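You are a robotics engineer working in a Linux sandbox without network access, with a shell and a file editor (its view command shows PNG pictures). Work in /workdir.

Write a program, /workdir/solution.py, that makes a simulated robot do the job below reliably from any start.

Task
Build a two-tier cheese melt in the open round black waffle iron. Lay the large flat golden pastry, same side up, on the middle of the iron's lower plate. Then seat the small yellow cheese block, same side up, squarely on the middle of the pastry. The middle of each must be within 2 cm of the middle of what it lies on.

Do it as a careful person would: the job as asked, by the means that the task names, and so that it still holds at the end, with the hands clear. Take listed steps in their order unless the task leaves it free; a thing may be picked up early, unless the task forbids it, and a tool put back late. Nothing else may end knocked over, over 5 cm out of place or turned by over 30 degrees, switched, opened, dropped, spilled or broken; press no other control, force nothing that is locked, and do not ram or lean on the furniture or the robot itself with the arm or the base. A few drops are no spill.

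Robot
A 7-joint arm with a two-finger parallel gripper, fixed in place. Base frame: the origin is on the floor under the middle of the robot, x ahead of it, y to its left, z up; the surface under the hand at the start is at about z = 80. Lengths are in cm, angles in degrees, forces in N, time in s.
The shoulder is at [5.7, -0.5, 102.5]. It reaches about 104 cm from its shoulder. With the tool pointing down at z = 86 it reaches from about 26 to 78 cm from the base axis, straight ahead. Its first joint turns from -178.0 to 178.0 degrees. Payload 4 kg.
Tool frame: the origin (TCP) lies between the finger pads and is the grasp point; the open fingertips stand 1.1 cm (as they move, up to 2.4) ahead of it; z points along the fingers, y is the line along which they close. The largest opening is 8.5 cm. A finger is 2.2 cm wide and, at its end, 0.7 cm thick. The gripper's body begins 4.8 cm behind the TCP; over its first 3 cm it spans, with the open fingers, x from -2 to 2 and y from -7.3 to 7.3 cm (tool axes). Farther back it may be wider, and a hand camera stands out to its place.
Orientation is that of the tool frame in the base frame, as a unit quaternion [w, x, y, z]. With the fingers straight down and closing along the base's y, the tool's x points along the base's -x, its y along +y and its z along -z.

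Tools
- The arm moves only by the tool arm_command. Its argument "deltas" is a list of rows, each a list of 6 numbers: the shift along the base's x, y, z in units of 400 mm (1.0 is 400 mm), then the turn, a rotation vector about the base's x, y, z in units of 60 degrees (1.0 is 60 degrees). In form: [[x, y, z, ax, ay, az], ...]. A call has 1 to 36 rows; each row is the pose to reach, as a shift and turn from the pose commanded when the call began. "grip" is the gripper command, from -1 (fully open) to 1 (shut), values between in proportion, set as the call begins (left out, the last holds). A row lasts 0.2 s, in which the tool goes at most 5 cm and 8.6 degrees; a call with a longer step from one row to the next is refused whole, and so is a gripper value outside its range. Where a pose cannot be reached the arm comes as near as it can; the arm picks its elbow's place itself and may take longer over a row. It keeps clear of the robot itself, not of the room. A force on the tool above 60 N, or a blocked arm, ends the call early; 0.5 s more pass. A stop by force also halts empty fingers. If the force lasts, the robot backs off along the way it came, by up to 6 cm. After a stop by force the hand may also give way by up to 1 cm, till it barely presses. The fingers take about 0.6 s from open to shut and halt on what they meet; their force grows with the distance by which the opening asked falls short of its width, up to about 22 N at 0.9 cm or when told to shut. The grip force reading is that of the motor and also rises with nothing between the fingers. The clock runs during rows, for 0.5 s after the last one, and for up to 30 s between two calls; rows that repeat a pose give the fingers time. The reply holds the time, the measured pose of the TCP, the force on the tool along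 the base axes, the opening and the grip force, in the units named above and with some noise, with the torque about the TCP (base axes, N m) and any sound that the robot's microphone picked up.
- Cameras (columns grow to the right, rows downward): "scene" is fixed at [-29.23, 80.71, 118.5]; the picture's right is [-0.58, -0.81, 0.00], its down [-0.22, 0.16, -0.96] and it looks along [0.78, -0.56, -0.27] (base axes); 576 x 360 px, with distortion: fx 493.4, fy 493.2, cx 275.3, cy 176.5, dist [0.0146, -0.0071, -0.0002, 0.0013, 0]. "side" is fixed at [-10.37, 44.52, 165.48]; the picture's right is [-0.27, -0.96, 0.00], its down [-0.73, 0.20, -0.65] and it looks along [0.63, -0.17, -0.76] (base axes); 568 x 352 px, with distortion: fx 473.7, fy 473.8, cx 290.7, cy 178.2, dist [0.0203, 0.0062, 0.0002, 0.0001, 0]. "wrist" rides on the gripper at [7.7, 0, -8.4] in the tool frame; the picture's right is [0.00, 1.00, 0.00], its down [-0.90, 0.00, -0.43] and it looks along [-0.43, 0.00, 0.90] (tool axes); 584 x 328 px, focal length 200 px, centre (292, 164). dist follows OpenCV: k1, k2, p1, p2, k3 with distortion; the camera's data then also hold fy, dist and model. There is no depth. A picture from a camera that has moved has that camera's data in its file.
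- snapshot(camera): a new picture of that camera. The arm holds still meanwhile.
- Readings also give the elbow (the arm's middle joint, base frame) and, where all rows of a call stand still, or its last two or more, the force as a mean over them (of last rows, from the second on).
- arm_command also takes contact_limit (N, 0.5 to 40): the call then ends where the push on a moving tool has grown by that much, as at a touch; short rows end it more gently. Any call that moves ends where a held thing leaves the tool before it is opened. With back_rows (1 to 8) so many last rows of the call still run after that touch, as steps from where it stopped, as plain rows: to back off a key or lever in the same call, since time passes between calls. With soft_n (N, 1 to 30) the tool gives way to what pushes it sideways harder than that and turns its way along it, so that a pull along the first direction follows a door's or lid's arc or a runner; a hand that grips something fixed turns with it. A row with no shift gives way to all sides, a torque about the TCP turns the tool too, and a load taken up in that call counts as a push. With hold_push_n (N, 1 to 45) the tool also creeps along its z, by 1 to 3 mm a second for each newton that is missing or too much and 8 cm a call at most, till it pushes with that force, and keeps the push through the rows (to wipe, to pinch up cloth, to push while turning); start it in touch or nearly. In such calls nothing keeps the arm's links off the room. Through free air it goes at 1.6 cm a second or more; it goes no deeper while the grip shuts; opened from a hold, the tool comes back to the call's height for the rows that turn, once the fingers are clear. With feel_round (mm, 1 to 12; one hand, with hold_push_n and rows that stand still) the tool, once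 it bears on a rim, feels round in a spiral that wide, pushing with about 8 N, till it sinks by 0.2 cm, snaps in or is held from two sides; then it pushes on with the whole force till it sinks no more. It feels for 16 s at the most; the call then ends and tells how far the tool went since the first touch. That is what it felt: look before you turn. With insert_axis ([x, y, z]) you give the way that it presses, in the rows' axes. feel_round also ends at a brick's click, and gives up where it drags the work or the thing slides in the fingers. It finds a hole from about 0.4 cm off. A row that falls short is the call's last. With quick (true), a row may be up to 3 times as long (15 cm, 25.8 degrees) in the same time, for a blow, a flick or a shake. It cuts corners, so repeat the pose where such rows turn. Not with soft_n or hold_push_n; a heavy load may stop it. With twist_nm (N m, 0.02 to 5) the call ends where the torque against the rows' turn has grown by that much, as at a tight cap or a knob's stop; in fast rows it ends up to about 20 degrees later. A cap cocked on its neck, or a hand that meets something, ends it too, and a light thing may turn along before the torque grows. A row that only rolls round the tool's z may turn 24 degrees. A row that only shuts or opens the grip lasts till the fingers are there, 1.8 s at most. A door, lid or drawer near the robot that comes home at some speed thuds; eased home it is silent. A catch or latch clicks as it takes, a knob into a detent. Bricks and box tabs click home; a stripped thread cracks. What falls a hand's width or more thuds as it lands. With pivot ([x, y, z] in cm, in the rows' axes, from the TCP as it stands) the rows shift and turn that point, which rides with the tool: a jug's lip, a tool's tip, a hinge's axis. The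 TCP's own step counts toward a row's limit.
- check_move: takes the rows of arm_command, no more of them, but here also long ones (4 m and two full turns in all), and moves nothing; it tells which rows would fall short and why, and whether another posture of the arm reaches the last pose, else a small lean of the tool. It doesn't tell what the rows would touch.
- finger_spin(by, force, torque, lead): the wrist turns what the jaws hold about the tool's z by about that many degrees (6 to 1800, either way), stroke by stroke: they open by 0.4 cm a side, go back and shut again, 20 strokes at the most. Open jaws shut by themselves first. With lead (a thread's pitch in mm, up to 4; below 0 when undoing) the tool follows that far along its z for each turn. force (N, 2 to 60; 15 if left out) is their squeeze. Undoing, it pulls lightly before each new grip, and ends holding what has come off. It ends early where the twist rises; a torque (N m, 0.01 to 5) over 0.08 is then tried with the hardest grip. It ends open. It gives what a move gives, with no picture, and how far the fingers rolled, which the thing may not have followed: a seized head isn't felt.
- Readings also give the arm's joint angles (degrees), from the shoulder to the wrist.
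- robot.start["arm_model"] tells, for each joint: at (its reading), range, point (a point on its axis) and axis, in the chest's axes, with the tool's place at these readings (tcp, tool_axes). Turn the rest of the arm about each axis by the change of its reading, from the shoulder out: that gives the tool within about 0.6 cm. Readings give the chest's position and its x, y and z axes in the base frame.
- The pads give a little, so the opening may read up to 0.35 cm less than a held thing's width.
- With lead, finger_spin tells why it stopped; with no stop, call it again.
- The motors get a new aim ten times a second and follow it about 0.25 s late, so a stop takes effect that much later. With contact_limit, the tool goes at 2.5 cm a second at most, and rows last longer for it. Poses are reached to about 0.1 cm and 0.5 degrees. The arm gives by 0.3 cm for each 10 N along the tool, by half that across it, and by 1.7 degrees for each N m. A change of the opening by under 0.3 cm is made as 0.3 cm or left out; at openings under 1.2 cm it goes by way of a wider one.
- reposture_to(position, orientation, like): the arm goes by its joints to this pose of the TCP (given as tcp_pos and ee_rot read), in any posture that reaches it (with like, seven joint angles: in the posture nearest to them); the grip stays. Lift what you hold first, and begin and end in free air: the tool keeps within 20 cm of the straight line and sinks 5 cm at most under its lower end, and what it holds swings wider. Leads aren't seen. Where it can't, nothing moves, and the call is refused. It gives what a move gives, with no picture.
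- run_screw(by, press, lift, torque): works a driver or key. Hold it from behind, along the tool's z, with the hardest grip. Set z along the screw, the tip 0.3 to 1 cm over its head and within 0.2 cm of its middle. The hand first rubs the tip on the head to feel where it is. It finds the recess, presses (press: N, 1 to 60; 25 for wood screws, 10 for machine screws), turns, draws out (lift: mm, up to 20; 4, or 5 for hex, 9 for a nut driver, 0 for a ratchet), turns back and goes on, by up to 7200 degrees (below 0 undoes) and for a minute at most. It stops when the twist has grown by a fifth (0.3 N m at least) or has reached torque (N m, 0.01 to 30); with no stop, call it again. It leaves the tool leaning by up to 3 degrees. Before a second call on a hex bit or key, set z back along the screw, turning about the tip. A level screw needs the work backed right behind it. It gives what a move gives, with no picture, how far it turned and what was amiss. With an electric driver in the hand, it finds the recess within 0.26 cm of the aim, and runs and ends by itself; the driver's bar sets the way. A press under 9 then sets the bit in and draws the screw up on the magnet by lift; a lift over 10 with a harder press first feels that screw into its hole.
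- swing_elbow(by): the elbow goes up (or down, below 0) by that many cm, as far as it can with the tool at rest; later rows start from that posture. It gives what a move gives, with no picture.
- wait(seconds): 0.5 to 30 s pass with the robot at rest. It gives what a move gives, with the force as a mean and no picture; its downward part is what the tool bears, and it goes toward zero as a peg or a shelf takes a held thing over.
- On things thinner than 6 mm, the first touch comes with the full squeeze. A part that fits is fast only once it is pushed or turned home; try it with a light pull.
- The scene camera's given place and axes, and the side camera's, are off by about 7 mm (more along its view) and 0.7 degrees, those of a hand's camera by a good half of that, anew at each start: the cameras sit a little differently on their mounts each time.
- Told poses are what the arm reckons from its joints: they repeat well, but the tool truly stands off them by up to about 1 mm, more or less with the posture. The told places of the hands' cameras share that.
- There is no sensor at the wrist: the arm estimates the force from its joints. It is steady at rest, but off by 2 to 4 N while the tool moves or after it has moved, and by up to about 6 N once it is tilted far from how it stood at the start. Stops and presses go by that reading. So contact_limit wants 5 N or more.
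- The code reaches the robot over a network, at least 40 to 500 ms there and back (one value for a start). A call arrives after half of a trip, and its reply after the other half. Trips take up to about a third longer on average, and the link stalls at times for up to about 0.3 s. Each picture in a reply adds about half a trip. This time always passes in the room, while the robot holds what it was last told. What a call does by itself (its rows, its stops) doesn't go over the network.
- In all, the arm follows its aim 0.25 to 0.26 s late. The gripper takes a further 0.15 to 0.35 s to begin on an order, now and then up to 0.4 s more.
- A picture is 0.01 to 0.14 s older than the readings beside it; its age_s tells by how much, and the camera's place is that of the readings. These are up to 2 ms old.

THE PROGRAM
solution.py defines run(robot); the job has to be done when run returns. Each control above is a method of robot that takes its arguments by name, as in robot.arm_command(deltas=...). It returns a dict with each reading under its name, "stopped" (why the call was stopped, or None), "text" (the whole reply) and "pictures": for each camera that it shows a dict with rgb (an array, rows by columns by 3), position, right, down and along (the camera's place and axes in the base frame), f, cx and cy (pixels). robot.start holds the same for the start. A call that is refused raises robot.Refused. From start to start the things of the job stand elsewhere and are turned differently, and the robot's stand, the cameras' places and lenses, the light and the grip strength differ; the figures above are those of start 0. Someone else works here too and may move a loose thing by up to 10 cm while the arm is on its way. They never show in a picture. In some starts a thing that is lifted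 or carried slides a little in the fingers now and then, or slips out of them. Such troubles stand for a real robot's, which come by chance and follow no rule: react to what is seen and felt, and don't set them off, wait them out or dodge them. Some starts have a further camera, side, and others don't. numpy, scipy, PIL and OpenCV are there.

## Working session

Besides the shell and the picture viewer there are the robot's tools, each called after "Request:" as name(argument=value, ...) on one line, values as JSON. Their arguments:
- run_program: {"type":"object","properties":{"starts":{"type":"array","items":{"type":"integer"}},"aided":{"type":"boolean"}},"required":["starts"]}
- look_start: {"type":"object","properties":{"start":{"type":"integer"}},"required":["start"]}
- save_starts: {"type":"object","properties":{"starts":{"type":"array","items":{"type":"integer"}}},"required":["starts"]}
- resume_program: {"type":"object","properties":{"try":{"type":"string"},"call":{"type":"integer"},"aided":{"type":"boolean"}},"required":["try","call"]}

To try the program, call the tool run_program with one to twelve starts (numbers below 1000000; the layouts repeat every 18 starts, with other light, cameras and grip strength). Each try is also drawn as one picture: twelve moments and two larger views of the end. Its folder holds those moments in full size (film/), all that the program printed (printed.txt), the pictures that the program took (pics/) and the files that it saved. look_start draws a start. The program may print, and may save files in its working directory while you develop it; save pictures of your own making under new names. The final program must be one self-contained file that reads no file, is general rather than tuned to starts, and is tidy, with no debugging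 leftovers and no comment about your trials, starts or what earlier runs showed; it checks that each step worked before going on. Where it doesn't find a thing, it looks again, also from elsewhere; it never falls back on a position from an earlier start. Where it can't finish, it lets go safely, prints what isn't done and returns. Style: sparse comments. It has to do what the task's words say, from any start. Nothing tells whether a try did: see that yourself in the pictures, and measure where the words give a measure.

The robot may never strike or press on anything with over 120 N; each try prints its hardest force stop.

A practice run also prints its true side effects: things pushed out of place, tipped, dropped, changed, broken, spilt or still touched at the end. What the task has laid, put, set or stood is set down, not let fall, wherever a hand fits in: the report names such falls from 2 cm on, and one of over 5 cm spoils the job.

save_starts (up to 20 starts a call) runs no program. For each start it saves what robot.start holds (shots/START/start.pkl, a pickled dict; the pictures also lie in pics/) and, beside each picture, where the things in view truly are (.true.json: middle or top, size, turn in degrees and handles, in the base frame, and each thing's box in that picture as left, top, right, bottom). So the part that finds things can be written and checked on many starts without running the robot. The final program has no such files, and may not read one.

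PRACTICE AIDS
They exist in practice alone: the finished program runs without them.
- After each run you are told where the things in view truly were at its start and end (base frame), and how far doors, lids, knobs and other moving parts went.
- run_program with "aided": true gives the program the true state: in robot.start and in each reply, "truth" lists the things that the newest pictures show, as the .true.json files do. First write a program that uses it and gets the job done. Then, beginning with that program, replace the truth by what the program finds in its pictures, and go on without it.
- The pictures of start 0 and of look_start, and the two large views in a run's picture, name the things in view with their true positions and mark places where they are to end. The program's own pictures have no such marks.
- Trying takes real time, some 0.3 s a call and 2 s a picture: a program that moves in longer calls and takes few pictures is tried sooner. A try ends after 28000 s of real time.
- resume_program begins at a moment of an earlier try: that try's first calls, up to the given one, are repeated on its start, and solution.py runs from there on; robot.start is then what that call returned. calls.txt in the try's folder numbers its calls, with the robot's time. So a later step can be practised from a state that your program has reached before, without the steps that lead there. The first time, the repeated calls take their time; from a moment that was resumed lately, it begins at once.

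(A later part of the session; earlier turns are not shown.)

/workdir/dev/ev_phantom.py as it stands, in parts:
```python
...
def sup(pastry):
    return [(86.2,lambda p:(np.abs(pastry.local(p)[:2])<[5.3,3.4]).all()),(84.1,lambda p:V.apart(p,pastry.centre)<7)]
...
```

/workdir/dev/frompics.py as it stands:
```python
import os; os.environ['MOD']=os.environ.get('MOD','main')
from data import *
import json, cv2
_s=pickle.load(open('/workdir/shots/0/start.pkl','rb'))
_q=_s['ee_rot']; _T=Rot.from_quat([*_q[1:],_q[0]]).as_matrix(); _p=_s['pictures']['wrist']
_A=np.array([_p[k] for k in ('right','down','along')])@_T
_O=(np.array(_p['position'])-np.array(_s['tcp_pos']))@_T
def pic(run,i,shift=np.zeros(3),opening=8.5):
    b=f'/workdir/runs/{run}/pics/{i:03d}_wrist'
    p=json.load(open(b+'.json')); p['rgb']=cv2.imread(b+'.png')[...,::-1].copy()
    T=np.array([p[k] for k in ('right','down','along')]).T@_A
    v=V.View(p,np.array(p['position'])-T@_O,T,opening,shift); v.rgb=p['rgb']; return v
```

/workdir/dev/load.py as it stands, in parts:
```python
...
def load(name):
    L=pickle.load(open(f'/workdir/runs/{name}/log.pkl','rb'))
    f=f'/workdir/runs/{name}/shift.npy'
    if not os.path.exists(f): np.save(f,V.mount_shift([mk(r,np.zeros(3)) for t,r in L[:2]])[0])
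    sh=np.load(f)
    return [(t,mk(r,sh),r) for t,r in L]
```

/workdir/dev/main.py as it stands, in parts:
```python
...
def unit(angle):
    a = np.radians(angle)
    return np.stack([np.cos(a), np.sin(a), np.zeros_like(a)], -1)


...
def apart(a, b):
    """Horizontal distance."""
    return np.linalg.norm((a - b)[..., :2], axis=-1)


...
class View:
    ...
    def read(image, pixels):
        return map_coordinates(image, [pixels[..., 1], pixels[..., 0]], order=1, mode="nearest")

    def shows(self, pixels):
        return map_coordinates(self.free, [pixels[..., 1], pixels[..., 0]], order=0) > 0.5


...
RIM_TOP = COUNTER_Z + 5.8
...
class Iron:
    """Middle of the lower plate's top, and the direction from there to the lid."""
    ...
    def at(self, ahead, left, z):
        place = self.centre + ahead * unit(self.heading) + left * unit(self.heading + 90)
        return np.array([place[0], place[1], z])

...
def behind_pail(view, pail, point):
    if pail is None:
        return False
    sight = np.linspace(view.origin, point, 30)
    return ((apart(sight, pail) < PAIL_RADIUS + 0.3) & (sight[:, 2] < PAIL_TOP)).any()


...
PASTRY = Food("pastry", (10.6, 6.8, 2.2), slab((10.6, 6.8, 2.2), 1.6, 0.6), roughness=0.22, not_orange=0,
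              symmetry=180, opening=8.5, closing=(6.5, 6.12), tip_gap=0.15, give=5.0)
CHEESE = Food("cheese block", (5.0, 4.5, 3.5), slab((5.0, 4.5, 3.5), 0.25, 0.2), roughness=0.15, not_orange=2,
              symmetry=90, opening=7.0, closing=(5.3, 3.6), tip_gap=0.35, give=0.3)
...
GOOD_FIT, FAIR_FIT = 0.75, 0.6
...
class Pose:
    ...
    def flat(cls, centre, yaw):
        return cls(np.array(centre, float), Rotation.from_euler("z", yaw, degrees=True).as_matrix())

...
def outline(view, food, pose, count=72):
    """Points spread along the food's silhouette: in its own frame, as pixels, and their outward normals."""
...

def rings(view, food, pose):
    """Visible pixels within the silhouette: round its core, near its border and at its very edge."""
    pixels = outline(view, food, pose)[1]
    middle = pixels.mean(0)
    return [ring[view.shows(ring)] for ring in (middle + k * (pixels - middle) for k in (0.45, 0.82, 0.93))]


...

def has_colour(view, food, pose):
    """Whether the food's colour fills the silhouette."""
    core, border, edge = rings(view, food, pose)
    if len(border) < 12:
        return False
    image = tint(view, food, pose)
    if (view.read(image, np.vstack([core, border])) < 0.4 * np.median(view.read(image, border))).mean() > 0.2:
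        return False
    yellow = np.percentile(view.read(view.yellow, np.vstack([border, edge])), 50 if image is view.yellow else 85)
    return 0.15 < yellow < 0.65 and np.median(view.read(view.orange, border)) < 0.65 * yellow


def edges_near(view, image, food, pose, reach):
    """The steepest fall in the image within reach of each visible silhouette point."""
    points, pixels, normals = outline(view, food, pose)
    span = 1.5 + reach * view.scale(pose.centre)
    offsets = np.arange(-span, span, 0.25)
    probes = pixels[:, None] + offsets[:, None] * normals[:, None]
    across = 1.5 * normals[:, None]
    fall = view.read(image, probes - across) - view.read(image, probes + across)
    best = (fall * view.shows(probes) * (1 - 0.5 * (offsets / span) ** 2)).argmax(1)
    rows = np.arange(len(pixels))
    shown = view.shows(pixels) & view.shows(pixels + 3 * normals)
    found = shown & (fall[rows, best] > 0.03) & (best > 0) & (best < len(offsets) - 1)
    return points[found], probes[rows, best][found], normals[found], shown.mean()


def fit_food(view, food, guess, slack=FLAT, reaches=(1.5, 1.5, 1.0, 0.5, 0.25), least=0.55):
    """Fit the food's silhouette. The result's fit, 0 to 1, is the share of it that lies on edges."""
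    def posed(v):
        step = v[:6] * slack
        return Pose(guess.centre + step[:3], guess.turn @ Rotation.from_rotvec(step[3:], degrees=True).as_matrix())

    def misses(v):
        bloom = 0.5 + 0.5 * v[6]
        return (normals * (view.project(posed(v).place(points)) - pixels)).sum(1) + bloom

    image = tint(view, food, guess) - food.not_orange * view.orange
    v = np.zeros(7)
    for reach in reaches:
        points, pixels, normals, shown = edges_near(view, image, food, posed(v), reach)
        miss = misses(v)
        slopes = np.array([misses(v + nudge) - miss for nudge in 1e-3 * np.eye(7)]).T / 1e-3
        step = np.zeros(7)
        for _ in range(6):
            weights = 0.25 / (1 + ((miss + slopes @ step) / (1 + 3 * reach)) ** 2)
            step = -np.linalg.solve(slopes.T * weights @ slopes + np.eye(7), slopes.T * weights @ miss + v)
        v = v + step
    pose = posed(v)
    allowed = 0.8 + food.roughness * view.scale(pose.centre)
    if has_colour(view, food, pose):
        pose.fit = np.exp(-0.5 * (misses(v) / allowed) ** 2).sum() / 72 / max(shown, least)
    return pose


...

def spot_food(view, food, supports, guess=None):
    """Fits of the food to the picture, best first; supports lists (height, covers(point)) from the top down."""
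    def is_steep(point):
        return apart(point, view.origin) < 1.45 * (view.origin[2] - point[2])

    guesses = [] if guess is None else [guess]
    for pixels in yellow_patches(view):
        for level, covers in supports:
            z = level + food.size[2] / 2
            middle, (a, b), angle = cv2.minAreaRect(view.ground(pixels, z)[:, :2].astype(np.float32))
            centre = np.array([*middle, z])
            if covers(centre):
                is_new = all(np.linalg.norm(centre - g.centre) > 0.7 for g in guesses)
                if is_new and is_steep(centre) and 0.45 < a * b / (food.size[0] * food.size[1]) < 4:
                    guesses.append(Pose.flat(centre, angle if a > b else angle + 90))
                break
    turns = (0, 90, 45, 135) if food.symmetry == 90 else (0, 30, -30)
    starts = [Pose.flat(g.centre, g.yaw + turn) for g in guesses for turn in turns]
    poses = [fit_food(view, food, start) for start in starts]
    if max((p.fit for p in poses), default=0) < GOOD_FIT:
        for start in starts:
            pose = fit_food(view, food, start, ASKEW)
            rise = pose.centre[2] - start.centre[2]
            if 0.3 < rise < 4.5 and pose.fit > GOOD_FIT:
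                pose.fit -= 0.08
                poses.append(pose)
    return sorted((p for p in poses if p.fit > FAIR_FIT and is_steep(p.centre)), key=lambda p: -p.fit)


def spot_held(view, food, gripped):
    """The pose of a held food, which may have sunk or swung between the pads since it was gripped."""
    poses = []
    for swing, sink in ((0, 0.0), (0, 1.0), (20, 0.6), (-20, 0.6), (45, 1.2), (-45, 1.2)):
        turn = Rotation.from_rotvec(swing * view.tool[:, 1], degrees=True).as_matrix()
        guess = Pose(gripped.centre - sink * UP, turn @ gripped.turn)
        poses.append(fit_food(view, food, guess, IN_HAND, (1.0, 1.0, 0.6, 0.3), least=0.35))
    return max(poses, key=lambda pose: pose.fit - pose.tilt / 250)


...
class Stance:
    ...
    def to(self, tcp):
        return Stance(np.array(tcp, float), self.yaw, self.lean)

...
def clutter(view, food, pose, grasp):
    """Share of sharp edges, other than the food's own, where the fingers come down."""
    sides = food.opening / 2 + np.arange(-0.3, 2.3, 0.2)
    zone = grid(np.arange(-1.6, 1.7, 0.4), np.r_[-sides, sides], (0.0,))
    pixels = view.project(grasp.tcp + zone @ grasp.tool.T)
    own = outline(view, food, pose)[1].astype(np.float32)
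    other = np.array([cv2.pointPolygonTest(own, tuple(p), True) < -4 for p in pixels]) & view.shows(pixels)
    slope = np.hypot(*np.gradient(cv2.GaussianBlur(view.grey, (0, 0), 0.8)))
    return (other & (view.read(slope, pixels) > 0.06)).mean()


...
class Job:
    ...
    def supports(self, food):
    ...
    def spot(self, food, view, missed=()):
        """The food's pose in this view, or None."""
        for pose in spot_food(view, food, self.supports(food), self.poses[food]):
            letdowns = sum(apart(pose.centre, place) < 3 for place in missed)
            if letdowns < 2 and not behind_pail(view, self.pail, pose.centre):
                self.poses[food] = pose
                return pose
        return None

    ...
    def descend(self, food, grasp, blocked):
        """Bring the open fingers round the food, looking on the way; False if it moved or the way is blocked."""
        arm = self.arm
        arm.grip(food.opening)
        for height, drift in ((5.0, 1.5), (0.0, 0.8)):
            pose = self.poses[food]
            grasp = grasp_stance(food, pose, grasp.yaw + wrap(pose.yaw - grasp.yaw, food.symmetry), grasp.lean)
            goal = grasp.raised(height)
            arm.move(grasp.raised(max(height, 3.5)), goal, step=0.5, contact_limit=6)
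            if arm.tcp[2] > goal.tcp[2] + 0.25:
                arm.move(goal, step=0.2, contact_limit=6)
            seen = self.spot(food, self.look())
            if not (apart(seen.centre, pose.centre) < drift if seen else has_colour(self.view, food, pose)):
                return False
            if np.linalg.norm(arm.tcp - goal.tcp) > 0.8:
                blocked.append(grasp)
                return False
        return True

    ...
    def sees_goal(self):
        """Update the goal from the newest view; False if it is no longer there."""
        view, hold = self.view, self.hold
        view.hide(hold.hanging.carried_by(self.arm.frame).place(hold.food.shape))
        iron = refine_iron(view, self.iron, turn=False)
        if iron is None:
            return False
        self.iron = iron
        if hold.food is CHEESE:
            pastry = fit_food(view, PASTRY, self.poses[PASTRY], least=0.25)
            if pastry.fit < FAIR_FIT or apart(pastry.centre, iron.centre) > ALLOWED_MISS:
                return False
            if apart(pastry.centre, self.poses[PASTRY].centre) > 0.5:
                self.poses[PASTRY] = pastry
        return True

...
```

View /workdir/dev/c.png

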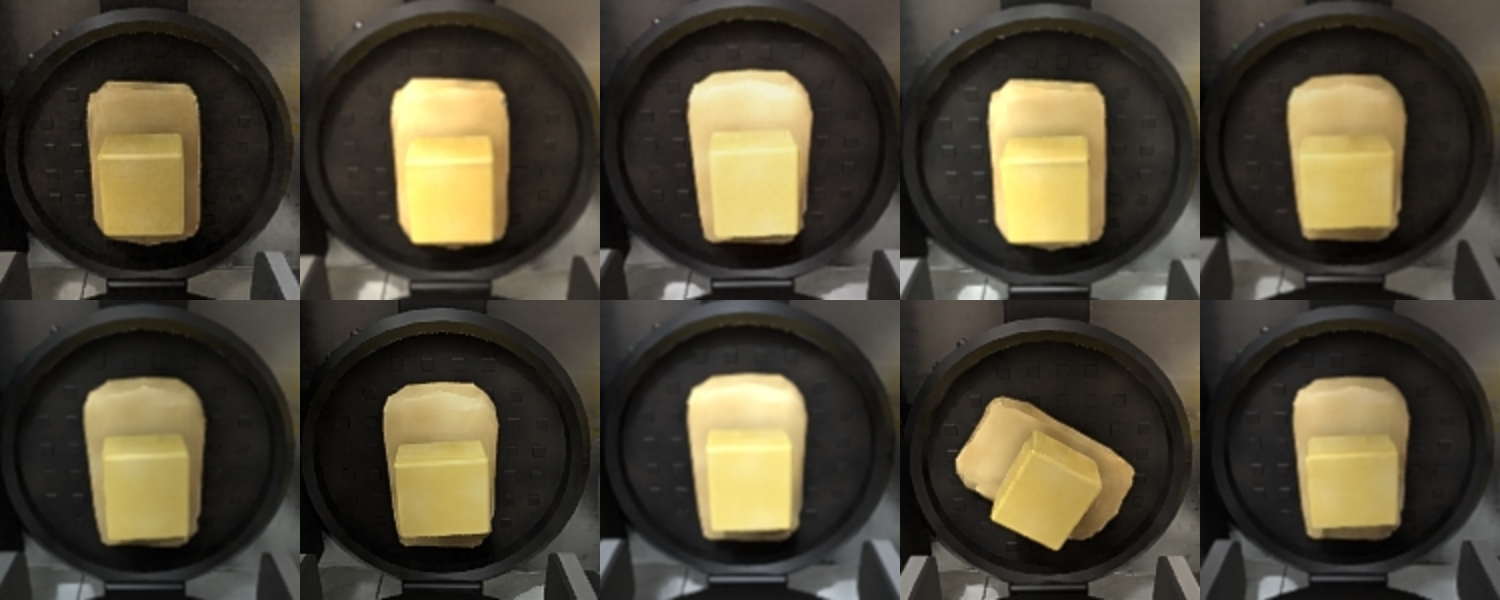

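```bash
cd /workdir/dev && cat > ev_phantom3.py <<'E'
from ev_phantom import *
def own(v,pastry,p):
    own=V.outline(v,V.CHEESE,p)[1].astype(np.float32)
    ins=np.vstack(V.rings(v,V.CHEESE,p)[:2]); pp=np.vstack(V.rings(v,V.PASTRY,pastry)[:2])
    out=np.array([cv2.pointPolygonTest(own,tuple(q),True)<-2 for q in pp])
    if out.sum()==0: return np.zeros(4)
    img=v.yellow-2*v.orange
    return np.array([out.mean(), np.median(v.read(v.yellow,ins))-np.median(v.read(v.yellow,pp[out])), np.median(v.read(img,ins))-np.median(v.read(img,pp[out])),np.median(v.read(v.yellow,ins))])
def one(c):
    d,sh,a,b=c; L=pickle.load(open(d+'/log.pkl','rb')); out=[]
    for kind,(k,cen,yaw,_) in (('bare',a),('stack',b)):
        v=mk(L[k][1],sh); pastry=V.Pose.flat(cen,yaw)
        ps=V.spot_food(v,V.CHEESE,sup(pastry),V.Pose.flat([*cen[:2],87.95],yaw))
        out+=[(kind,d[-12:],p.fit,own(v,pastry,p)) for p in (ps if kind=='bare' else ps[:1])]
    return out
if __name__=='__main__':
    R=sum(Pool(2).map(one,pickle.load(open('cases.pkl','rb'))),[])
    for kind in ('bare','stack'):
        A=np.array([[f,*x] for k,d,f,x in R if k==kind]); print(kind,len(A)); print(np.percentile(A,[0,2,10,50,90,98,100],axis=0))
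    print([(d,round(f,2),x) for k,d,f,x in R if k=='stack' and x[2]<.08])
    print([(d,round(f,2),x) for k,d,f,x in R if k=='bare' and x[2]>.04])
    R='056_start5019'; sh=np.array([.24,.18,-.42]); pastry=V.Pose.flat([58.7,26.5,85.2],0)
    for i in (44,49,54,57,60,63,66,69,72,105,107,110,113):
        v=pic(R,i,sh)
        for p in V.spot_food(v,V.CHEESE,sup(pastry),V.Pose.flat([58.7,26.5,87.95],0))[:2]: print(i,p.centre,round(p.tilt),round(p.fit,2),own(v,pastry,p))
E
python3 ev_phantom3.py
```

```text
bare 255
[[ 0.6   0.06 -0.02 -0.09  0.24]
 [ 0.6   0.12 -0.02 -0.05  0.26]
 [ 0.61  0.33 -0.02 -0.02  0.26]
 [ 0.64  0.38  0.01 -0.    0.28]
 [ 0.69  0.42  0.02  0.02  0.29]
 [ 0.75  0.44  0.03  0.12  0.29]
 [ 0.81  0.58  0.03  0.16  0.3 ]]
stack 66
[[0.9  0.32 0.11 0.11 0.37]
 [0.94 0.33 0.12 0.13 0.4 ]
 [0.96 0.34 0.13 0.15 0.42]
 [0.97 0.36 0.14 0.16 0.44]
 [0.99 0.47 0.16 0.18 0.45]
 [0.99 0.49 0.16 0.19 0.46]
 [0.99 0.49 0.17 0.24 0.46]]
[]
[('031_start310', np.float64(0.81), array([0.33, 0.02, 0.1 , 0.29])), ('031_start310', np.float64(0.77), array([0.24, 0.03, 0.16, 0.29])), ('031_start310', np.float64(0.75), array([0.36, 0.02, 0.15, 0.28])), ('031_start310', np.float64(0.74), array([0.38, 0.02, 0.11, 0.29])), ('031_start310', np.float64(0.67), array([0.32, 0.01, 0.14, 0.28])), ('031_start313', np.float64(0.78), array([0.37, 0.02, 0.11, 0.28])), ('031_start313', np.float64(0.77), array([0.33, 0.01, 0.07, 0.28])), ('031_start313', np.float64(0.77), array([0.34, 0.01, 0.07, 0.28])), ('031_start313', np.float64(0.73), array([0.35, 0.02, 0.12, 0.28])), ('031_start313', np.float64(0.73), array([0.26, 0.03, 0.15, 0.28])), ('031_start313', np.float64(0.71), array([0.26, 0.03, 0.15, 0.28])), ('031_start313', np.float64(0.67), array([0.39, 0.01, 0.06, 0.28])), ('031_start313',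 np.float64(0.65), array([0.38, 0.01, 0.07, 0.28])), ('053_start334', np.float64(0.66), array([ 0.35, -0.  ,  0.05,  0.26]))]
44 [55.12 26.43 92.34] 12 0.69 [ 0.03 -0.01  0.09  0.3 ]
44 [55.47 26.8  92.13] 21 0.68 [ 0.03 -0.   -0.09  0.3 ]
49 [56.82 26.56 87.95] 0 0.92 [0.19 0.01 0.07 0.31]
49 [56.76 26.57 87.95] 0 0.92 [0.19 0.01 0.07 0.31]
54 [56.29 26.75 87.95] 0 0.89 [0.19 0.02 0.05 0.3 ]
54 [56.28 26.75 87.95] 0 0.89 [0.2  0.02 0.04 0.3 ]
57 [55.14 26.01 92.16] 10 0.79 [0.06 0.02 0.1  0.31]
57 [55.1  26.   92.17] 8 0.78 [0.06 0.02 0.1  0.31]
60 [54.89 26.62 91.63] 13 0.77 [0. 0. 0. 0.]
60 [54.74 26.55 91.71] 8 0.75 [0. 0. 0. 0.]
63 [54.34 26.01 89.95] 10 0.7 [ 0.03  0.01 -0.03  0.3 ]
63 [54.61 26.17 89.94] 9 0.69 [0. 0. 0. 0.]
66 [55.5  26.07 91.55] 8 0.69 [0.15 0.02 0.04 0.32]
66 [57.93 26.1  87.95] 0 0.61 [0.24 0.01 0.07 0.31]
69 [54.66 26.4  91.98] 4 0.75 [0. 0. 0. 0.]
69 [54.77 26.62 91.97] 14 0.75 [0. 0. 0. 0.]
72 [54.83 26.81 90.04] 2 0.71 [0. 0. 0. 0.]
72 [56.28 26.59 87.95] 0 0.71 [0.19 0.01 0.11 0.31]
105 [54.7  26.85 92.4 ] 8 0.76 [0. 0. 0. 0.]
105 [54.75 26.88 92.33] 11 0.76 [0. 0. 0. 0.]
107 [54.69 27.23 90.92] 4 0.74 [0. 0. 0. 0.]
107 [54.95 27.26 89.84] 24 0.7 [ 0.07 -0.01  0.07  0.3 ]
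113 [54.54 26.44 92.06] 11 0.76 [0. 0. 0. 0.]
113 [54.57 26.45 91.96] 12 0.75 [0. 0. 0. 0.]
```

```bash
cd /workdir/dev && python3 - <<'E'
s=open('main.py').read()
def rep(a,b):
    global s
    assert s.count(a)==1,(s.count(a),a); s=s.replace(a,b)
rep('''def rings(view, food, pose):''','''def depth_within(view, food, pose, pixels):
    """How far each pixel lies inside the food's silhouette; negative outside it."""
    border = outline(view, food, pose)[1].astype(np.float32)
    return np.array([cv2.pointPolygonTest(border, tuple(pixel), True) for pixel in pixels])


def rings(view, food, pose):''')
rep('''def has_colour(view, food, pose):
    """Whether the food's colour fills the silhouette."""''','''def has_colour(view, food, pose, known=None):
    """Whether the food's colour fills the silhouette. At the food's known pose, plain glare will do."""''')
rep('''        return False
    yellow = np.percentile(''','''        return False
    if image is not view.yellow and known is not None and apart(pose.centre, known.centre) < 1.5:
        return True
    yellow = np.percentile(''')
rep('''def edges_near(view''','''def is_bare_pastry(view, cheese, pastry):
    """Whether what fits as cheese lies within the pastry's silhouette and is no yellower than the rest of it."""
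    block, base = (np.vstack(rings(view, food, pose)[:2]) for food, pose in ((CHEESE, cheese), (PASTRY, pastry)))
    if (depth_within(view, PASTRY, pastry, block) > -2).mean() < 0.7:
        return False
    rest = base[depth_within(view, CHEESE, cheese, base) < -2]
    return len(rest) < 8 or np.median(view.read(view.yellow, block)) < np.median(view.read(view.yellow, rest)) + 0.06


def edges_near(view''')
rep('''reaches=(1.5, 1.5, 1.0, 0.5, 0.25), least=0.55):''','''reaches=(1.5, 1.5, 1.0, 0.5, 0.25), least=0.55, known=None):''')
rep('''    if has_colour(view, food, pose):
        pose.fit''','''    if has_colour(view, food, pose, known):
        pose.fit''')
rep('''def spot_food(view, food, supports, guess=None):''','''def spot_food(view, food, supports, known, is_plausible):''')
rep('''    guesses = [] if guess is None else [guess]
''','''    def counts(pose, least):
        return pose.fit > least and is_steep(pose.centre) and is_plausible(pose)

    guesses = [] if known is None else [known]
''')
rep('''    poses = [fit_food(view, food, start) for start in starts]
''','''    poses = [pose for pose in (fit_food(view, food, start, known=known) for start in starts) if counts(pose, FAIR_FIT)]
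''')
rep('''            if 0.3 < rise < 4.5 and pose.fit > GOOD_FIT:
''','''            if 0.3 < rise < 4.5 and pose.centre[2] < RIM_TOP + 4 and counts(pose, GOOD_FIT):
''')
rep('''    return sorted((p for p in poses if p.fit > FAIR_FIT and is_steep(p.centre)), key=lambda p: -p.fit)''','''    return sorted(poses, key=lambda pose: -pose.fit)''')
rep('''(1.0, 1.0, 0.6, 0.3), least=0.35))''','''(1.0, 1.0, 0.6, 0.3), least=0.35, known=gripped))''')
rep('''    own = outline(view, food, pose)[1].astype(np.float32)
    other = np.array([cv2.pointPolygonTest(own, tuple(p), True) < -4 for p in pixels]) & view.shows(pixels)
''','''    other = (depth_within(view, food, pose, pixels) < -4) & view.shows(pixels)
''')
rep('''        for pose in spot_food(view, food, self.supports(food), self.poses[food]):
            letdowns = sum(apart(pose.centre, place) < 3 for place in missed)
            if letdowns < 2 and not behind_pail(view, self.pail, pose.centre):
''','''        def is_plausible(pose):
            if food is CHEESE and self.poses[PASTRY] is not None and is_bare_pastry(view, pose, self.poses[PASTRY]):
                return False
            return not behind_pail(view, self.pail, pose.centre)

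        for pose in spot_food(view, food, self.supports(food), self.poses[food], is_plausible):
            if sum(apart(pose.centre, place) < 3 for place in missed) < 2:
''')
rep('''has_colour(self.view, food, pose)):''','''has_colour(self.view, food, pose, known=pose)):''')
rep('''            pastry = fit_food(view, PASTRY, self.poses[PASTRY], least=0.25)''','''            pastry = fit_food(view, PASTRY, self.poses[PASTRY], least=0.25, known=self.poses[PASTRY])''')
open('main.py','w').write(s)
E
awk 'length>120' main.py
cat > ev_new.py <<'E'
from ev_phantom import *
import importlib; O=importlib.import_module('main_v6')
def job(pastry,cheese,iron):
    j=V.Job.__new__(V.Job); j.iron=V.Iron(np.array([*iron[:2],84.1]),0); j.pail=j.iron.at(2.5,20.3,80); j.poses={V.PASTRY:pastry,V.CHEESE:cheese}; return j
def one(c):
    d,sh,a,b=c; L=pickle.load(open(d+'/log.pkl','rb')); out=[]
    for kind,(k,cen,yaw,_) in (('bare',a),('stack',b)):
        v=mk(L[k][1],sh); p=job(V.Pose.flat(cen,yaw),V.Pose.flat([*cen[:2],87.95],yaw),cen).spot(V.CHEESE,v)
        out.append((kind,d[-12:],p and (p.centre,p.fit,V.apart(p.centre,np.array(cen)))))
    v=mk(L[1][1],sh); cen=np.array(a[1]); white=cen+[-28.5,-12.5,0]; j=job(None,None,cen)
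    ps=V.spot_food(v,V.CHEESE,j.supports(V.CHEESE),None,lambda p:True)
    w=V.fit_food(v,V.CHEESE,V.Pose.flat([*white[:2],81.75],0)); core,bo,ed=V.rings(v,V.CHEESE,w)
    out.append(('white',d[-12:],[round(p.fit,2) for p in ps if V.apart(p.centre,white)<2.5],np.percentile(v.read(v.yellow,np.vstack([bo,ed])),85)))
    return out
if __name__=='__main__':
    R=sum(Pool(2).map(one,pickle.load(open('cases.pkl','rb'))),[])
    print('phantoms',[r for r in R if r[0]=='bare' and r[2] and r[2][2]<9])
    print('stack missed',[r for r in R if r[0]=='stack' and (not r[2] or r[2][1]<.85 or r[2][2]>1)])
    print('white taken',[r for r in R if r[0]=='white' and r[2]], np.percentile([r[3] for r in R if r[0]=='white'],[0,50,90,100]))
    R='056_start5019'; sh=np.array([.24,.18,-.42]); pastry=V.Pose.flat([58.7,26.5,85.2],0)
    for i in (44,47,49,52,54,57,60,63,66,69,72,105,107,110,113):
        v=pic(R,i,sh); print(i,[(p.centre,round(p.fit,2)) if p else None for p in (job(pastry,g,pastry.centre).spot(V.CHEESE,v) for g in (V.Pose.flat([25.77,34.41,81.75],164),V.Pose.flat([58.7,26.5,87.95],0)))])
E
python3 ev_new.py
```

```text
phantoms []
stack missed []
white taken [] [0.04 0.07 0.1  0.11]
44 [None, None]
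47 [(array([25.42, 34.27, 81.75]), np.float64(0.93)), None]
49 [(array([25.76, 34.39, 81.75]), np.float64(0.95)), (array([25.76, 34.39, 81.75]), np.float64(0.95))]
52 [(array([25.41, 34.31, 81.75]), np.float64(0.91)), None]
54 [(array([25.76, 34.4 , 81.75]), np.float64(0.95)), (array([25.76, 34.4 , 81.75]), np.float64(0.95))]
57 [None, None]
60 [None, None]
63 [None, None]
66 [None, None]
69 [None, None]
72 [None, None]
105 [None, None]
107 [None, None]
110 [None, None]
113 [None, None]
```

```bash
cd /workdir && cat > dev/exp_off.py <<'E'

_seat = Job.seat; _sd = Job.set_down; _state = {'first': True}
def _off(self):
    s = _seat(self)
    if self.hold.food is CHEESE and _state['first']:
        s = s.to(s.tcp - 2.2 * unit(self.poses[PASTRY].yaw) * np.sign(np.cos(np.radians(self.poses[PASTRY].yaw)) + 1e-3))
    return s
def _done(self, seat):
    food = self.hold.food; _sd(self, seat)
    if food is CHEESE: _state['first'] = False
Job.seat = _off; Job.set_down = _done
E
cat dev/main.py dev/exp_off.py dev/wrap.py > solution.py
```

```text
(no output)
```

Request:
run_program(starts=[5019,310,313,1044,334,5017])

```text
start 5019: the program ran to its end; ended at 164 s after 101 calls; force stops 0; side effects: none; picture: runs/057_start5019/film.png
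truly, at the start (base frame, cm): cheese pastry middle [34.7, 64.3, 81.1], turned -90.0 degrees; waffle iron plate top [58.5, 26.5, 84.1], turned -90.0 degrees; yellow cheese block middle [25.4, 34.2, 81.7], turned 164.0 degrees; white cheese piece middle [30.0, 14.0, 81.5], turned -90.0 degrees; olive tongs arm middle [59.7, 48.5, 88.8], turned to -0.0 degrees (shut 0.0, open 7.0); waffle iron middle [57.9, 26.5, 83.0], turned -90.0 degrees; olives pail middle [61.0, 46.8, 87.5], turned -28.0 degrees; olive tongs middle [61.6, 50.4, 90.7], turned -85.0 degrees; waffle iron lid middle [67.9, 26.5, 95.5], turned to 84.0 degrees (shut 0.0, open 84.0)
truly, at the end (base frame, cm): cheese pastry middle [58.8, 26.5, 85.2], turned 1.0 degrees; waffle iron plate top [58.5, 26.5, 84.1], turned -90.0 degrees; yellow cheese block middle [58.8, 26.6, 87.9], turned 180.0 degrees; waffle iron lid middle [67.9, 26.5, 95.5], turned to 84.0 degrees (shut 0.0, open 84.0); waffle iron middle [57.9, 26.5, 83.0], turned -90.0 degrees; olive tongs arm middle [59.7, 48.5, 88.8], turned to -0.0 degrees (shut 0.0, open 7.0); olives pail middle [61.0, 46.8, 87.5], turned -28.0 degrees; white cheese piece middle [30.0, 14.0, 81.5], turned -90.0 degrees; olive tongs middle [61.6, 50.4, 90.7], turned -85.0 degrees; party grill middle [56.5, -4.0, 84.6], turned -86.0 degrees; grill tray middle [52.2, -4.1, 82.2], slid to 0.0 (shut 0.0, open 19.0)
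truly, parts that move: olive tongs arm turns from 0 (shut) to 7 (open) degrees: -0 at the start, -0 to -0 on the way, -0 at the end; waffle iron lid turns from 0 (shut) to 84 (open) degrees: 84 at the start, 84 to 84 on the way, 84 at the end; grill tray slides from 0 (shut) to 190 (open) mm: 0 at the start, 0 to 0 on the way, 0 at the end
The pastry is in place.
The cheese block is in place.

start 310: the program ran to its end; ended at 126 s after 97 calls; force stops 0; side effects: none; picture: runs/057_start310/film.png
truly, at the start (base frame, cm): cheese pastry middle [46.5, 38.7, 81.1], turned -90.0 degrees; waffle iron plate top [68.5, 21.5, 84.1], turned -90.0 degrees; yellow cheese block middle [37.7, 16.4, 81.7], turned -179.0 degrees; white cheese piece middle [40.0, 9.0, 81.5], turned -90.0 degrees
truly, at the end (base frame, cm): cheese pastry middle [68.6, 21.5, 85.2], turned 2.0 degrees; waffle iron plate top [68.5, 21.5, 84.1], turned -90.0 degrees; yellow cheese block middle [68.7, 21.7, 87.9], turned -88.0 degrees; waffle iron lid middle [77.9, 21.5, 95.5], turned to 84.0 degrees (shut 0.0, open 84.0); waffle iron middle [67.9, 21.5, 83.0], turned -90.0 degrees; olive tongs arm middle [69.7, 43.5, 88.8], turned to -0.0 degrees (shut 0.0, open 7.0); white cheese piece middle [40.0, 9.0, 81.5], turned -90.0 degrees; olives pail middle [71.0, 41.8, 87.5], turned -28.0 degrees; olive tongs middle [71.6, 45.4, 90.7], turned -85.0 degrees; party grill middle [66.5, -9.0, 84.6], turned -86.0 degrees; grill tray middle [62.2, -9.1, 82.2], slid to 0.0 (shut 0.0, open 19.0)
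truly, parts that move: waffle iron lid turns from 0 (shut) to 84 (open) degrees: 84 at the start, 84 to 84 on the way, 84 at the end; olive tongs arm turns from 0 (shut) to 7 (open) degrees: -0 at the start, -0 to -0 on the way, -0 at the end; grill tray slides from 0 (shut) to 190 (open) mm: 0 at the start, 0 to 0 on the way, 0 at the end
The pastry is in place.
The cheese block is in place.

start 313: the program ran to its end; ended at 123 s after 102 calls; force stops 0; side effects: none; picture: runs/057_start313/film.png
truly, at the start (base frame, cm): cheese pastry middle [37.9, 45.1, 81.1], turned -90.0 degrees; waffle iron plate top [58.5, 21.5, 84.1], turned -90.0 degrees; yellow cheese block middle [26.1, 25.8, 81.7], turned -138.0 degrees; party grill middle [56.5, -9.0, 84.6], turned -86.0 degrees; grill tray middle [52.2, -9.1, 82.2], slid to 0.0 (shut 0.0, open 19.0); waffle iron lid middle [67.9, 21.5, 95.5], turned to 84.0 degrees (shut 0.0, open 84.0); white cheese piece middle [30.0, 9.0, 81.5], turned -90.0 degrees; waffle iron middle [57.9, 21.5, 83.0], turned -90.0 degrees; olive tongs arm middle [59.7, 43.5, 88.8], turned to -0.0 degrees (shut 0.0, open 7.0)
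truly, at the end (base frame, cm): cheese pastry middle [58.6, 21.6, 85.2], turned 2.0 degrees; waffle iron plate top [58.5, 21.5, 84.1], turned -90.0 degrees; yellow cheese block middle [58.4, 21.8, 87.9], turned -178.0 degrees; waffle iron lid middle [67.9, 21.5, 95.5], turned to 84.0 degrees (shut 0.0, open 84.0); waffle iron middle [57.9, 21.5, 83.0], turned -90.0 degrees; olive tongs arm middle [59.7, 43.5, 88.8], turned to -0.0 degrees (shut 0.0, open 7.0); olives pail middle [61.0, 41.8, 87.5], turned -28.0 degrees; white cheese piece middle [30.0, 9.0, 81.5], turned -90.0 degrees; olive tongs middle [61.6, 45.4, 90.7], turned -85.0 degrees; party grill middle [56.5, -9.0, 84.6], turned -86.0 degrees; grill tray middle [52.2, -9.1, 82.2], slid to 0.0 (shut 0.0, open 19.0)
truly, parts that move: grill tray slides from 0 (shut) to 190 (open) mm: 0 at the start, 0 to 0 on the way, 0 at the end; waffle iron lid turns from 0 (shut) to 84 (open) degrees: 84 at the start, 84 to 84 on the way, 84 at the end; olive tongs arm turns from 0 (shut) to 7 (open) degrees: -0 at the start, -0 to -0 on the way, -0 at the end
The pastry is in place.
The cheese block is in place.

start 1044: the program ran to its end; ended at 136 s after 100 calls; force stops 0; side effects: none; picture: runs/057_start1044/film.png
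truly, at the start (base frame, cm): cheese pastry middle [42.9, 62.6, 81.1], turned -90.0 degrees; waffle iron plate top [58.5, 26.5, 84.1], turned -90.0 degrees; yellow cheese block middle [34.9, 22.7, 81.7], turned -2.0 degrees; party grill middle [56.5, -4.0, 84.6], turned -86.0 degrees; grill tray middle [52.2, -4.1, 82.2], slid to 0.0 (shut 0.0, open 19.0); white cheese piece middle [30.0, 14.0, 81.5], turned -90.0 degrees; waffle iron lid middle [67.9, 26.5, 95.5], turned to 84.0 degrees (shut 0.0, open 84.0); waffle iron middle [57.9, 26.5, 83.0], turned -90.0 degrees
truly, at the end (base frame, cm): cheese pastry middle [58.6, 26.2, 85.2], turned -118.0 degrees; waffle iron plate top [58.5, 26.5, 84.1], turned -90.0 degrees; yellow cheese block middle [58.4, 26.3, 87.9], turned -29.0 degrees; waffle iron lid middle [67.9, 26.5, 95.5], turned to 84.0 degrees (shut 0.0, open 84.0); waffle iron middle [57.9, 26.5, 83.0], turned -90.0 degrees; olive tongs arm middle [59.7, 48.5, 88.8], turned to -0.0 degrees (shut 0.0, open 7.0); white cheese piece middle [30.0, 14.0, 81.5], turned -90.0 degrees; olives pail middle [61.0, 46.8, 87.5], turned -28.0 degrees; olive tongs middle [61.6, 50.4, 90.7], turned -85.0 degrees; party grill middle [56.5, -4.0, 84.6], turned -86.0 degrees; grill tray middle [52.2, -4.1, 82.2], slid to 0.0 (shut 0.0, open 19.0)
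truly, parts that move: grill tray slides from 0 (shut) to 190 (open) mm: 0 at the start, 0 to 0 on the way, 0 at the end; waffle iron lid turns from 0 (shut) to 84 (open) degrees: 84 at the start, 84 to 84 on the way, 84 at the end; olive tongs arm turns from 0 (shut) to 7 (open) degrees: -0 at the start, -0 to -0 on the way, -0 at the end
The pastry is in place.
The cheese block is in place.

start 334: the program ran to its end; ended at 177 s after 109 calls; force stops 0; side effects: none; picture: runs/057_start334/film.png
truly, at the start (base frame, cm): cheese pastry middle [52.2, 61.6, 81.1], turned -90.0 degrees; waffle iron plate top [63.5, 21.5, 84.1], turned -90.0 degrees; yellow cheese block middle [34.4, 28.0, 81.7], turned -97.0 degrees; white cheese piece middle [35.0, 9.0, 81.5], turned -90.0 degrees; party grill middle [61.5, -9.0, 84.6], turned -86.0 degrees; grill tray middle [57.2, -9.1, 82.2], slid to 0.0 (shut 0.0, open 19.0); waffle iron lid middle [72.9, 21.5, 95.5], turned to 84.0 degrees (shut 0.0, open 84.0); waffle iron middle [62.9, 21.5, 83.0], turned -90.0 degrees
truly, at the end (base frame, cm): cheese pastry middle [63.5, 21.4, 85.2], turned -120.0 degrees; waffle iron plate top [63.5, 21.5, 84.1], turned -90.0 degrees; yellow cheese block middle [63.3, 21.5, 87.9], turned -31.0 degrees; waffle iron lid middle [72.9, 21.5, 95.5], turned to 84.0 degrees (shut 0.0, open 84.0); waffle iron middle [62.9, 21.5, 83.0], turned -90.0 degrees; olive tongs arm middle [64.7, 43.5, 88.8], turned to -0.0 degrees (shut 0.0, open 7.0); olives pail middle [66.0, 41.8, 87.5], turned -28.0 degrees; white cheese piece middle [35.0, 9.0, 81.5], turned -90.0 degrees; olive tongs middle [66.6, 45.4, 90.7], turned -85.0 degrees; party grill middle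 [61.5, -9.0, 84.6], turned -86.0 degrees; grill tray middle [57.2, -9.1, 82.2], slid to 0.0 (shut 0.0, open 19.0)
truly, parts that move: grill tray slides from 0 (shut) to 190 (open) mm: 0 at the start, 0 to 0 on the way, 0 at the end; waffle iron lid turns from 0 (shut) to 84 (open) degrees: 84 at the start, 84 to 84 on the way, 84 at the end; olive tongs arm turns from 0 (shut) to 7 (open) degrees: -0 at the start, -0 to -0 on the way, -0 at the end
The pastry is in place.
The cheese block is in place.

start 5017: the program ran to its end; ended at 153 s after 120 calls; force stops 0; side effects: none; picture: runs/057_start5017/film.png
truly, at the start (base frame, cm): cheese pastry middle [30.6, 69.4, 81.1], turned -90.0 degrees; waffle iron plate top [58.5, 26.5, 84.1], turned -90.0 degrees; yellow cheese block middle [31.8, 33.1, 81.7], turned -34.0 degrees; white cheese piece middle [30.0, 14.0, 81.5], turned -90.0 degrees; olive tongs arm middle [59.7, 48.5, 88.8], turned to -0.0 degrees (shut 0.0, open 7.0); olive tongs middle [61.6, 50.4, 90.7], turned -85.0 degrees; olives pail middle [61.0, 46.8, 87.5], turned -28.0 degrees; waffle iron middle [57.9, 26.5, 83.0], turned -90.0 degrees
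truly, at the end (base frame, cm): cheese pastry middle [58.6, 26.6, 85.2], turned 0.0 degrees; waffle iron plate top [58.5, 26.5, 84.1], turned -90.0 degrees; yellow cheese block middle [58.4, 26.8, 87.9], turned 0.0 degrees; waffle iron lid middle [67.9, 26.5, 95.5], turned to 84.0 degrees (shut 0.0, open 84.0); waffle iron middle [57.9, 26.5, 83.0], turned -90.0 degrees; olive tongs arm middle [59.7, 48.5, 88.8], turned to -0.0 degrees (shut 0.0, open 7.0); olives pail middle [61.0, 46.8, 87.5], turned -28.0 degrees; white cheese piece middle [30.0, 14.0, 81.5], turned -90.0 degrees; olive tongs middle [61.6, 50.4, 90.7], turned -85.0 degrees; party grill middle [56.5, -4.0, 84.6], turned -86.0 degrees; grill tray middle [52.2, -4.1, 82.2], slid to 0.0 (shut 0.0, open 19.0)
truly, parts that move: olive tongs arm turns from 0 (shut) to 7 (open) degrees: -0 at the start, -0 to -0 on the way, -0 at the end; waffle iron lid turns from 0 (shut) to 84 (open) degrees: 84 at the start, 84 to 84 on the way, 84 at the end; grill tray slides from 0 (shut) to 190 (open) mm: 0 at the start, 0 to 0 on the way, 0 at the end; pail handle turns from 0 (shut) to 234 (open) degrees: -0 at the start, -0 to -0 on the way, -0 at the end
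Picking up again: the pastry slipped out of the fingers.
The pastry is in place.
The cheese block is in place.
```

```bash
cd /workdir && cp dev/main.py dev/main_v7.py && cp dev/main.py solution.py && md5sum solution.py && for s in 5019 310 313 1044 334 5017; do echo == $s; grep -E "pic|spot (ch|pa)|spot_held" runs/057_start$s/log.txt | awk '/pic/{w=$3} /spot cheese/{print w": "$0}' | cut -c1-110; done; echo; grep -A3 spot_held runs/057_start5017/log.txt | grep -E "spot_held" | head -12; grep spot_held runs/057_start5019/log.txt; diff dev/main_v6.py solution.py | grep -c '^[<>]'; python3 -m pyflakes solution.py 2>&1 | head
```

```text
696c42097fbe9fdc33b4083539392d15  solution.py
== 5019
find_iron:     spot cheese block [25.83 34.35 81.75] yaw 164.0 tilt 0 fit 0.95
aim:     spot cheese block [25.56 34.18 81.75] yaw -18.6 tilt 0 fit 0.93
descend:     spot cheese block None
descend:     spot cheese block [25.99 37.05 81.75] yaw 162.8 tilt 0 fit 0.94
aim:     spot cheese block [26.15 36.99 81.75] yaw -18.5 tilt 0 fit 0.95
descend:     spot cheese block [26.09 37.04 81.75] yaw -17.8 tilt 0 fit 0.94
descend:     spot cheese block [26.   37.06 81.75] yaw -17.1 tilt 0 fit 0.95
inspect:     spot cheese block [56.51 26.22 87.95] yaw 92.8 tilt 0 fit 0.93
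inspect:     spot cheese block [56.58 26.22 87.95] yaw 93.2 tilt 0 fit 0.93
aim:     spot cheese block [56.53 26.23 87.95] yaw 93.0 tilt 0 fit 0.95
descend:     spot cheese block [56.51 26.33 87.95] yaw -87.7 tilt 0 fit 0.92
descend:     spot cheese block [56.52 26.56 87.95] yaw -89.7 tilt 0 fit 0.89
inspect:     spot cheese block [59.09 26.32 87.95] yaw 92.6 tilt 0 fit 0.88
== 310
find_iron:     spot cheese block [37.33 16.36 81.75] yaw 94.2 tilt 0 fit 0.92
aim:     spot cheese block [37.5  16.27 81.75] yaw -179.2 tilt 0 fit 0.97
aim:     spot cheese block [37.71 16.61 81.75] yaw -88.0 tilt 0 fit 0.94
descend:     spot cheese block [37.7  16.56 81.75] yaw -89.0 tilt 0 fit 0.89
descend:     spot cheese block [37.58 16.44 81.75] yaw -179.5 tilt 0 fit 0.92
inspect:     spot cheese block [65.83 21.39 87.95] yaw 92.3 tilt 0 fit 0.95
inspect:     spot cheese block [65.83 21.4  87.95] yaw 92.3 tilt 0 fit 0.94
aim:     spot cheese block [65.8  21.37 87.95] yaw 92.4 tilt 0 fit 0.95
descend:     spot cheese block [65.96 21.43 87.95] yaw 91.7 tilt 0 fit 0.93
descend:     spot cheese block [65.95 21.43 87.95] yaw 92.0 tilt 0 fit 0.95
inspect:     spot cheese block [68.39 21.63 87.95] yaw 93.6 tilt 0 fit 0.95
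== 313
find_iron:     spot cheese block [26.07 25.84 81.75] yaw 41.4 tilt 0 fit 0.98
aim:     spot cheese block [26.01 25.78 81.75] yaw -137.3 tilt 0 fit 0.94
descend:     spot cheese block [26.05 25.75 81.75] yaw -137.8 tilt 0 fit 0.85
descend:     spot cheese block [26.06 25.8  81.75] yaw -137.9 tilt 0 fit 0.95
inspect:     spot cheese block [56.06 21.59 87.95] yaw -178.1 tilt 0 fit 0.88
inspect:     spot cheese block [56.1  21.68 87.95] yaw 3.8 tilt 0 fit 0.92
aim:     spot cheese block [55.52 21.38 87.95] yaw 3.1 tilt 0 fit 0.94
descend:     spot cheese block [56.06 21.46 87.95] yaw 4.3 tilt 0 fit 0.85
descend:     spot cheese block [56.01 21.56 87.95] yaw 2.2 tilt 0 fit 0.95
inspect:     spot cheese block [58.51 21.95 87.95] yaw 4.7 tilt 0 fit 0.96
== 1044
find_iron:     spot cheese block [34.61 22.52 81.75] yaw 176.7 tilt 0 fit 0.96
aim:     spot cheese block [34.75 22.67 81.75] yaw 177.2 tilt 0 fit 0.93
descend:     spot cheese block [34.9  22.69 81.75] yaw 177.2 tilt 0 fit 0.94
descend:     spot cheese block [35.   22.68 81.75] yaw 177.6 tilt 0 fit 0.95
inspect:     spot cheese block [57.29 24.35 87.95] yaw 150.3 tilt 0 fit 0.98
inspect:     spot cheese block [57.31 24.39 87.95] yaw 151.0 tilt 0 fit 0.96
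aim:     spot cheese block [57.32 24.4  87.95] yaw -30.6 tilt 0 fit 0.98
descend:     spot cheese block [57.34 24.39 87.95] yaw -29.5 tilt 0 fit 0.97
descend:     spot cheese block [57.31 24.37 87.95] yaw -28.8 tilt 0 fit 0.97
inspect:     spot cheese block [58.4  26.29 87.95] yaw 151.8 tilt 0 fit 0.97
== 334
find_iron:     spot cheese block [34.25 27.99 81.75] yaw -98.5 tilt 0 fit 0.98
aim:     spot cheese block [34.28 28.02 81.75] yaw 82.5 tilt 0 fit 0.99
descend:     spot cheese block [34.29 28.01 81.75] yaw 83.4 tilt 0 fit 0.97
descend:     spot cheese block [34.4  27.98 81.75] yaw -97.0 tilt 0 fit 0.96
inspect:     spot cheese block [62.27 19.55 87.95] yaw 60.7 tilt 0 fit 0.91
inspect:     spot cheese block [62.31 19.6  87.95] yaw 58.9 tilt 0 fit 0.99
aim:     spot cheese block [62.38 19.56 87.95] yaw 58.7 tilt 0 fit 0.95
aim:     spot cheese block [62.35 19.56 87.95] yaw 58.4 tilt 0 fit 0.98
aim:     spot cheese block [62.37 19.54 87.95] yaw 57.6 tilt 0 fit 0.98
descend:     spot cheese block [62.32 19.53 87.95] yaw 59.3 tilt 0 fit 0.96
descend:     spot cheese block [62.32 19.55 87.95] yaw -121.4 tilt 0 fit 0.97
inspect:     spot cheese block [63.24 21.39 87.95] yaw 148.0 tilt 0 fit 0.99
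== 5017
find_iron:     spot cheese block [31.71 33.04 81.75] yaw 147.2 tilt 0 fit 0.98
aim:     spot cheese block [31.68 33.12 81.75] yaw 144.9 tilt 0 fit 0.99
descend:     spot cheese block [31.68 33.1  81.75] yaw 145.6 tilt 0 fit 0.97
descend:     spot cheese block [31.8  33.08 81.75] yaw 146.2 tilt 0 fit 0.97
inspect:     spot cheese block [55.94 26.54 87.95] yaw 0.6 tilt 0 fit 0.99
inspect:     spot cheese block [55.97 26.56 87.95] yaw 1.0 tilt 0 fit 0.99
aim:     spot cheese block [55.91 26.52 87.95] yaw 0.8 tilt 0 fit 0.98
descend:     spot cheese block [55.93 26.52 87.95] yaw 1.0 tilt 0 fit 0.99
descend:     spot cheese block [55.93 26.48 87.95] yaw 0.7 tilt 0 fit 0.98
inspect:     spot cheese block [58.5  26.87 87.95] yaw 1.7 tilt 0 fit 0.98

    spot_held [30.35 69.4  82.36] yaw -90.6 tilt 3 fit 0.97
    spot_held [30.32 69.44 86.21] yaw -90.5 tilt 3 fit 0.98
    spot_held [32.48 56.69 86.42] yaw -89.7 tilt 2 fit 0.00
    spot_held [31.48 63.05 82.31] yaw -93.7 tilt 2 fit 0.97
    spot_held [31.67 63.04 86.14] yaw -93.8 tilt 2 fit 0.96
    spot_held [36.33 26.83 86.28] yaw 0.2 tilt 4 fit 0.90
    spot_held [39.52 26.87 88.4 ] yaw 1.0 tilt 3 fit 0.94
    spot_held [53.54 26.61 88.63] yaw 0.6 tilt 2 fit 0.93
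    spot_held [58.44 26.47 88.37] yaw 0.2 tilt 3 fit 0.93
    spot_held [31.76 33.   83.15] yaw -34.4 tilt 1 fit 0.98
    spot_held [31.83 32.98 86.88] yaw -34.0 tilt 1 fit 0.99
    spot_held [36.71 26.7  86.98] yaw 0.3 tilt 1 fit 0.98
    spot_held [34.57 64.28 82.34] yaw -90.3 tilt 1 fit 0.96
    spot_held [34.53 64.16 86.09] yaw -91.2 tilt 1 fit 0.97
    spot_held [36.71 26.59 86.18] yaw 1.8 tilt 3 fit 0.95
    spot_held [39.74 26.54 88.55] yaw 1.3 tilt 2 fit 0.96
    spot_held [53.41 26.49 88.63] yaw 1.5 tilt 2 fit 0.92
    spot_held [58.49 26.42 88.65] yaw 1.4 tilt 3 fit 0.91
    spot_held [26.19 37.07 83.27] yaw -17.1 tilt 10 fit 0.96
    spot_held [26.09 37.04 87.  ] yaw -18.4 tilt 2 fit 0.95
    spot_held [36.35 26.55 87.09] yaw 3.1 tilt 3 fit 0.99
    spot_held [39.4  26.59 90.36] yaw 1.5 tilt 1 fit 0.95
    spot_held [51.52 26.4  90.27] yaw 2.2 tilt 1 fit 0.99
    spot_held [56.59 26.3  90.33] yaw 1.4 tilt 2 fit 0.92
    spot_held [56.33 26.18 89.54] yaw 0.8 tilt 2 fit 0.90
    spot_held [56.35 26.17 90.25] yaw 0.9 tilt 1 fit 0.93
    spot_held [58.68 26.35 90.35] yaw 0.2 tilt 1 fit 0.85
57
python3.13: No module named pyflakes
```

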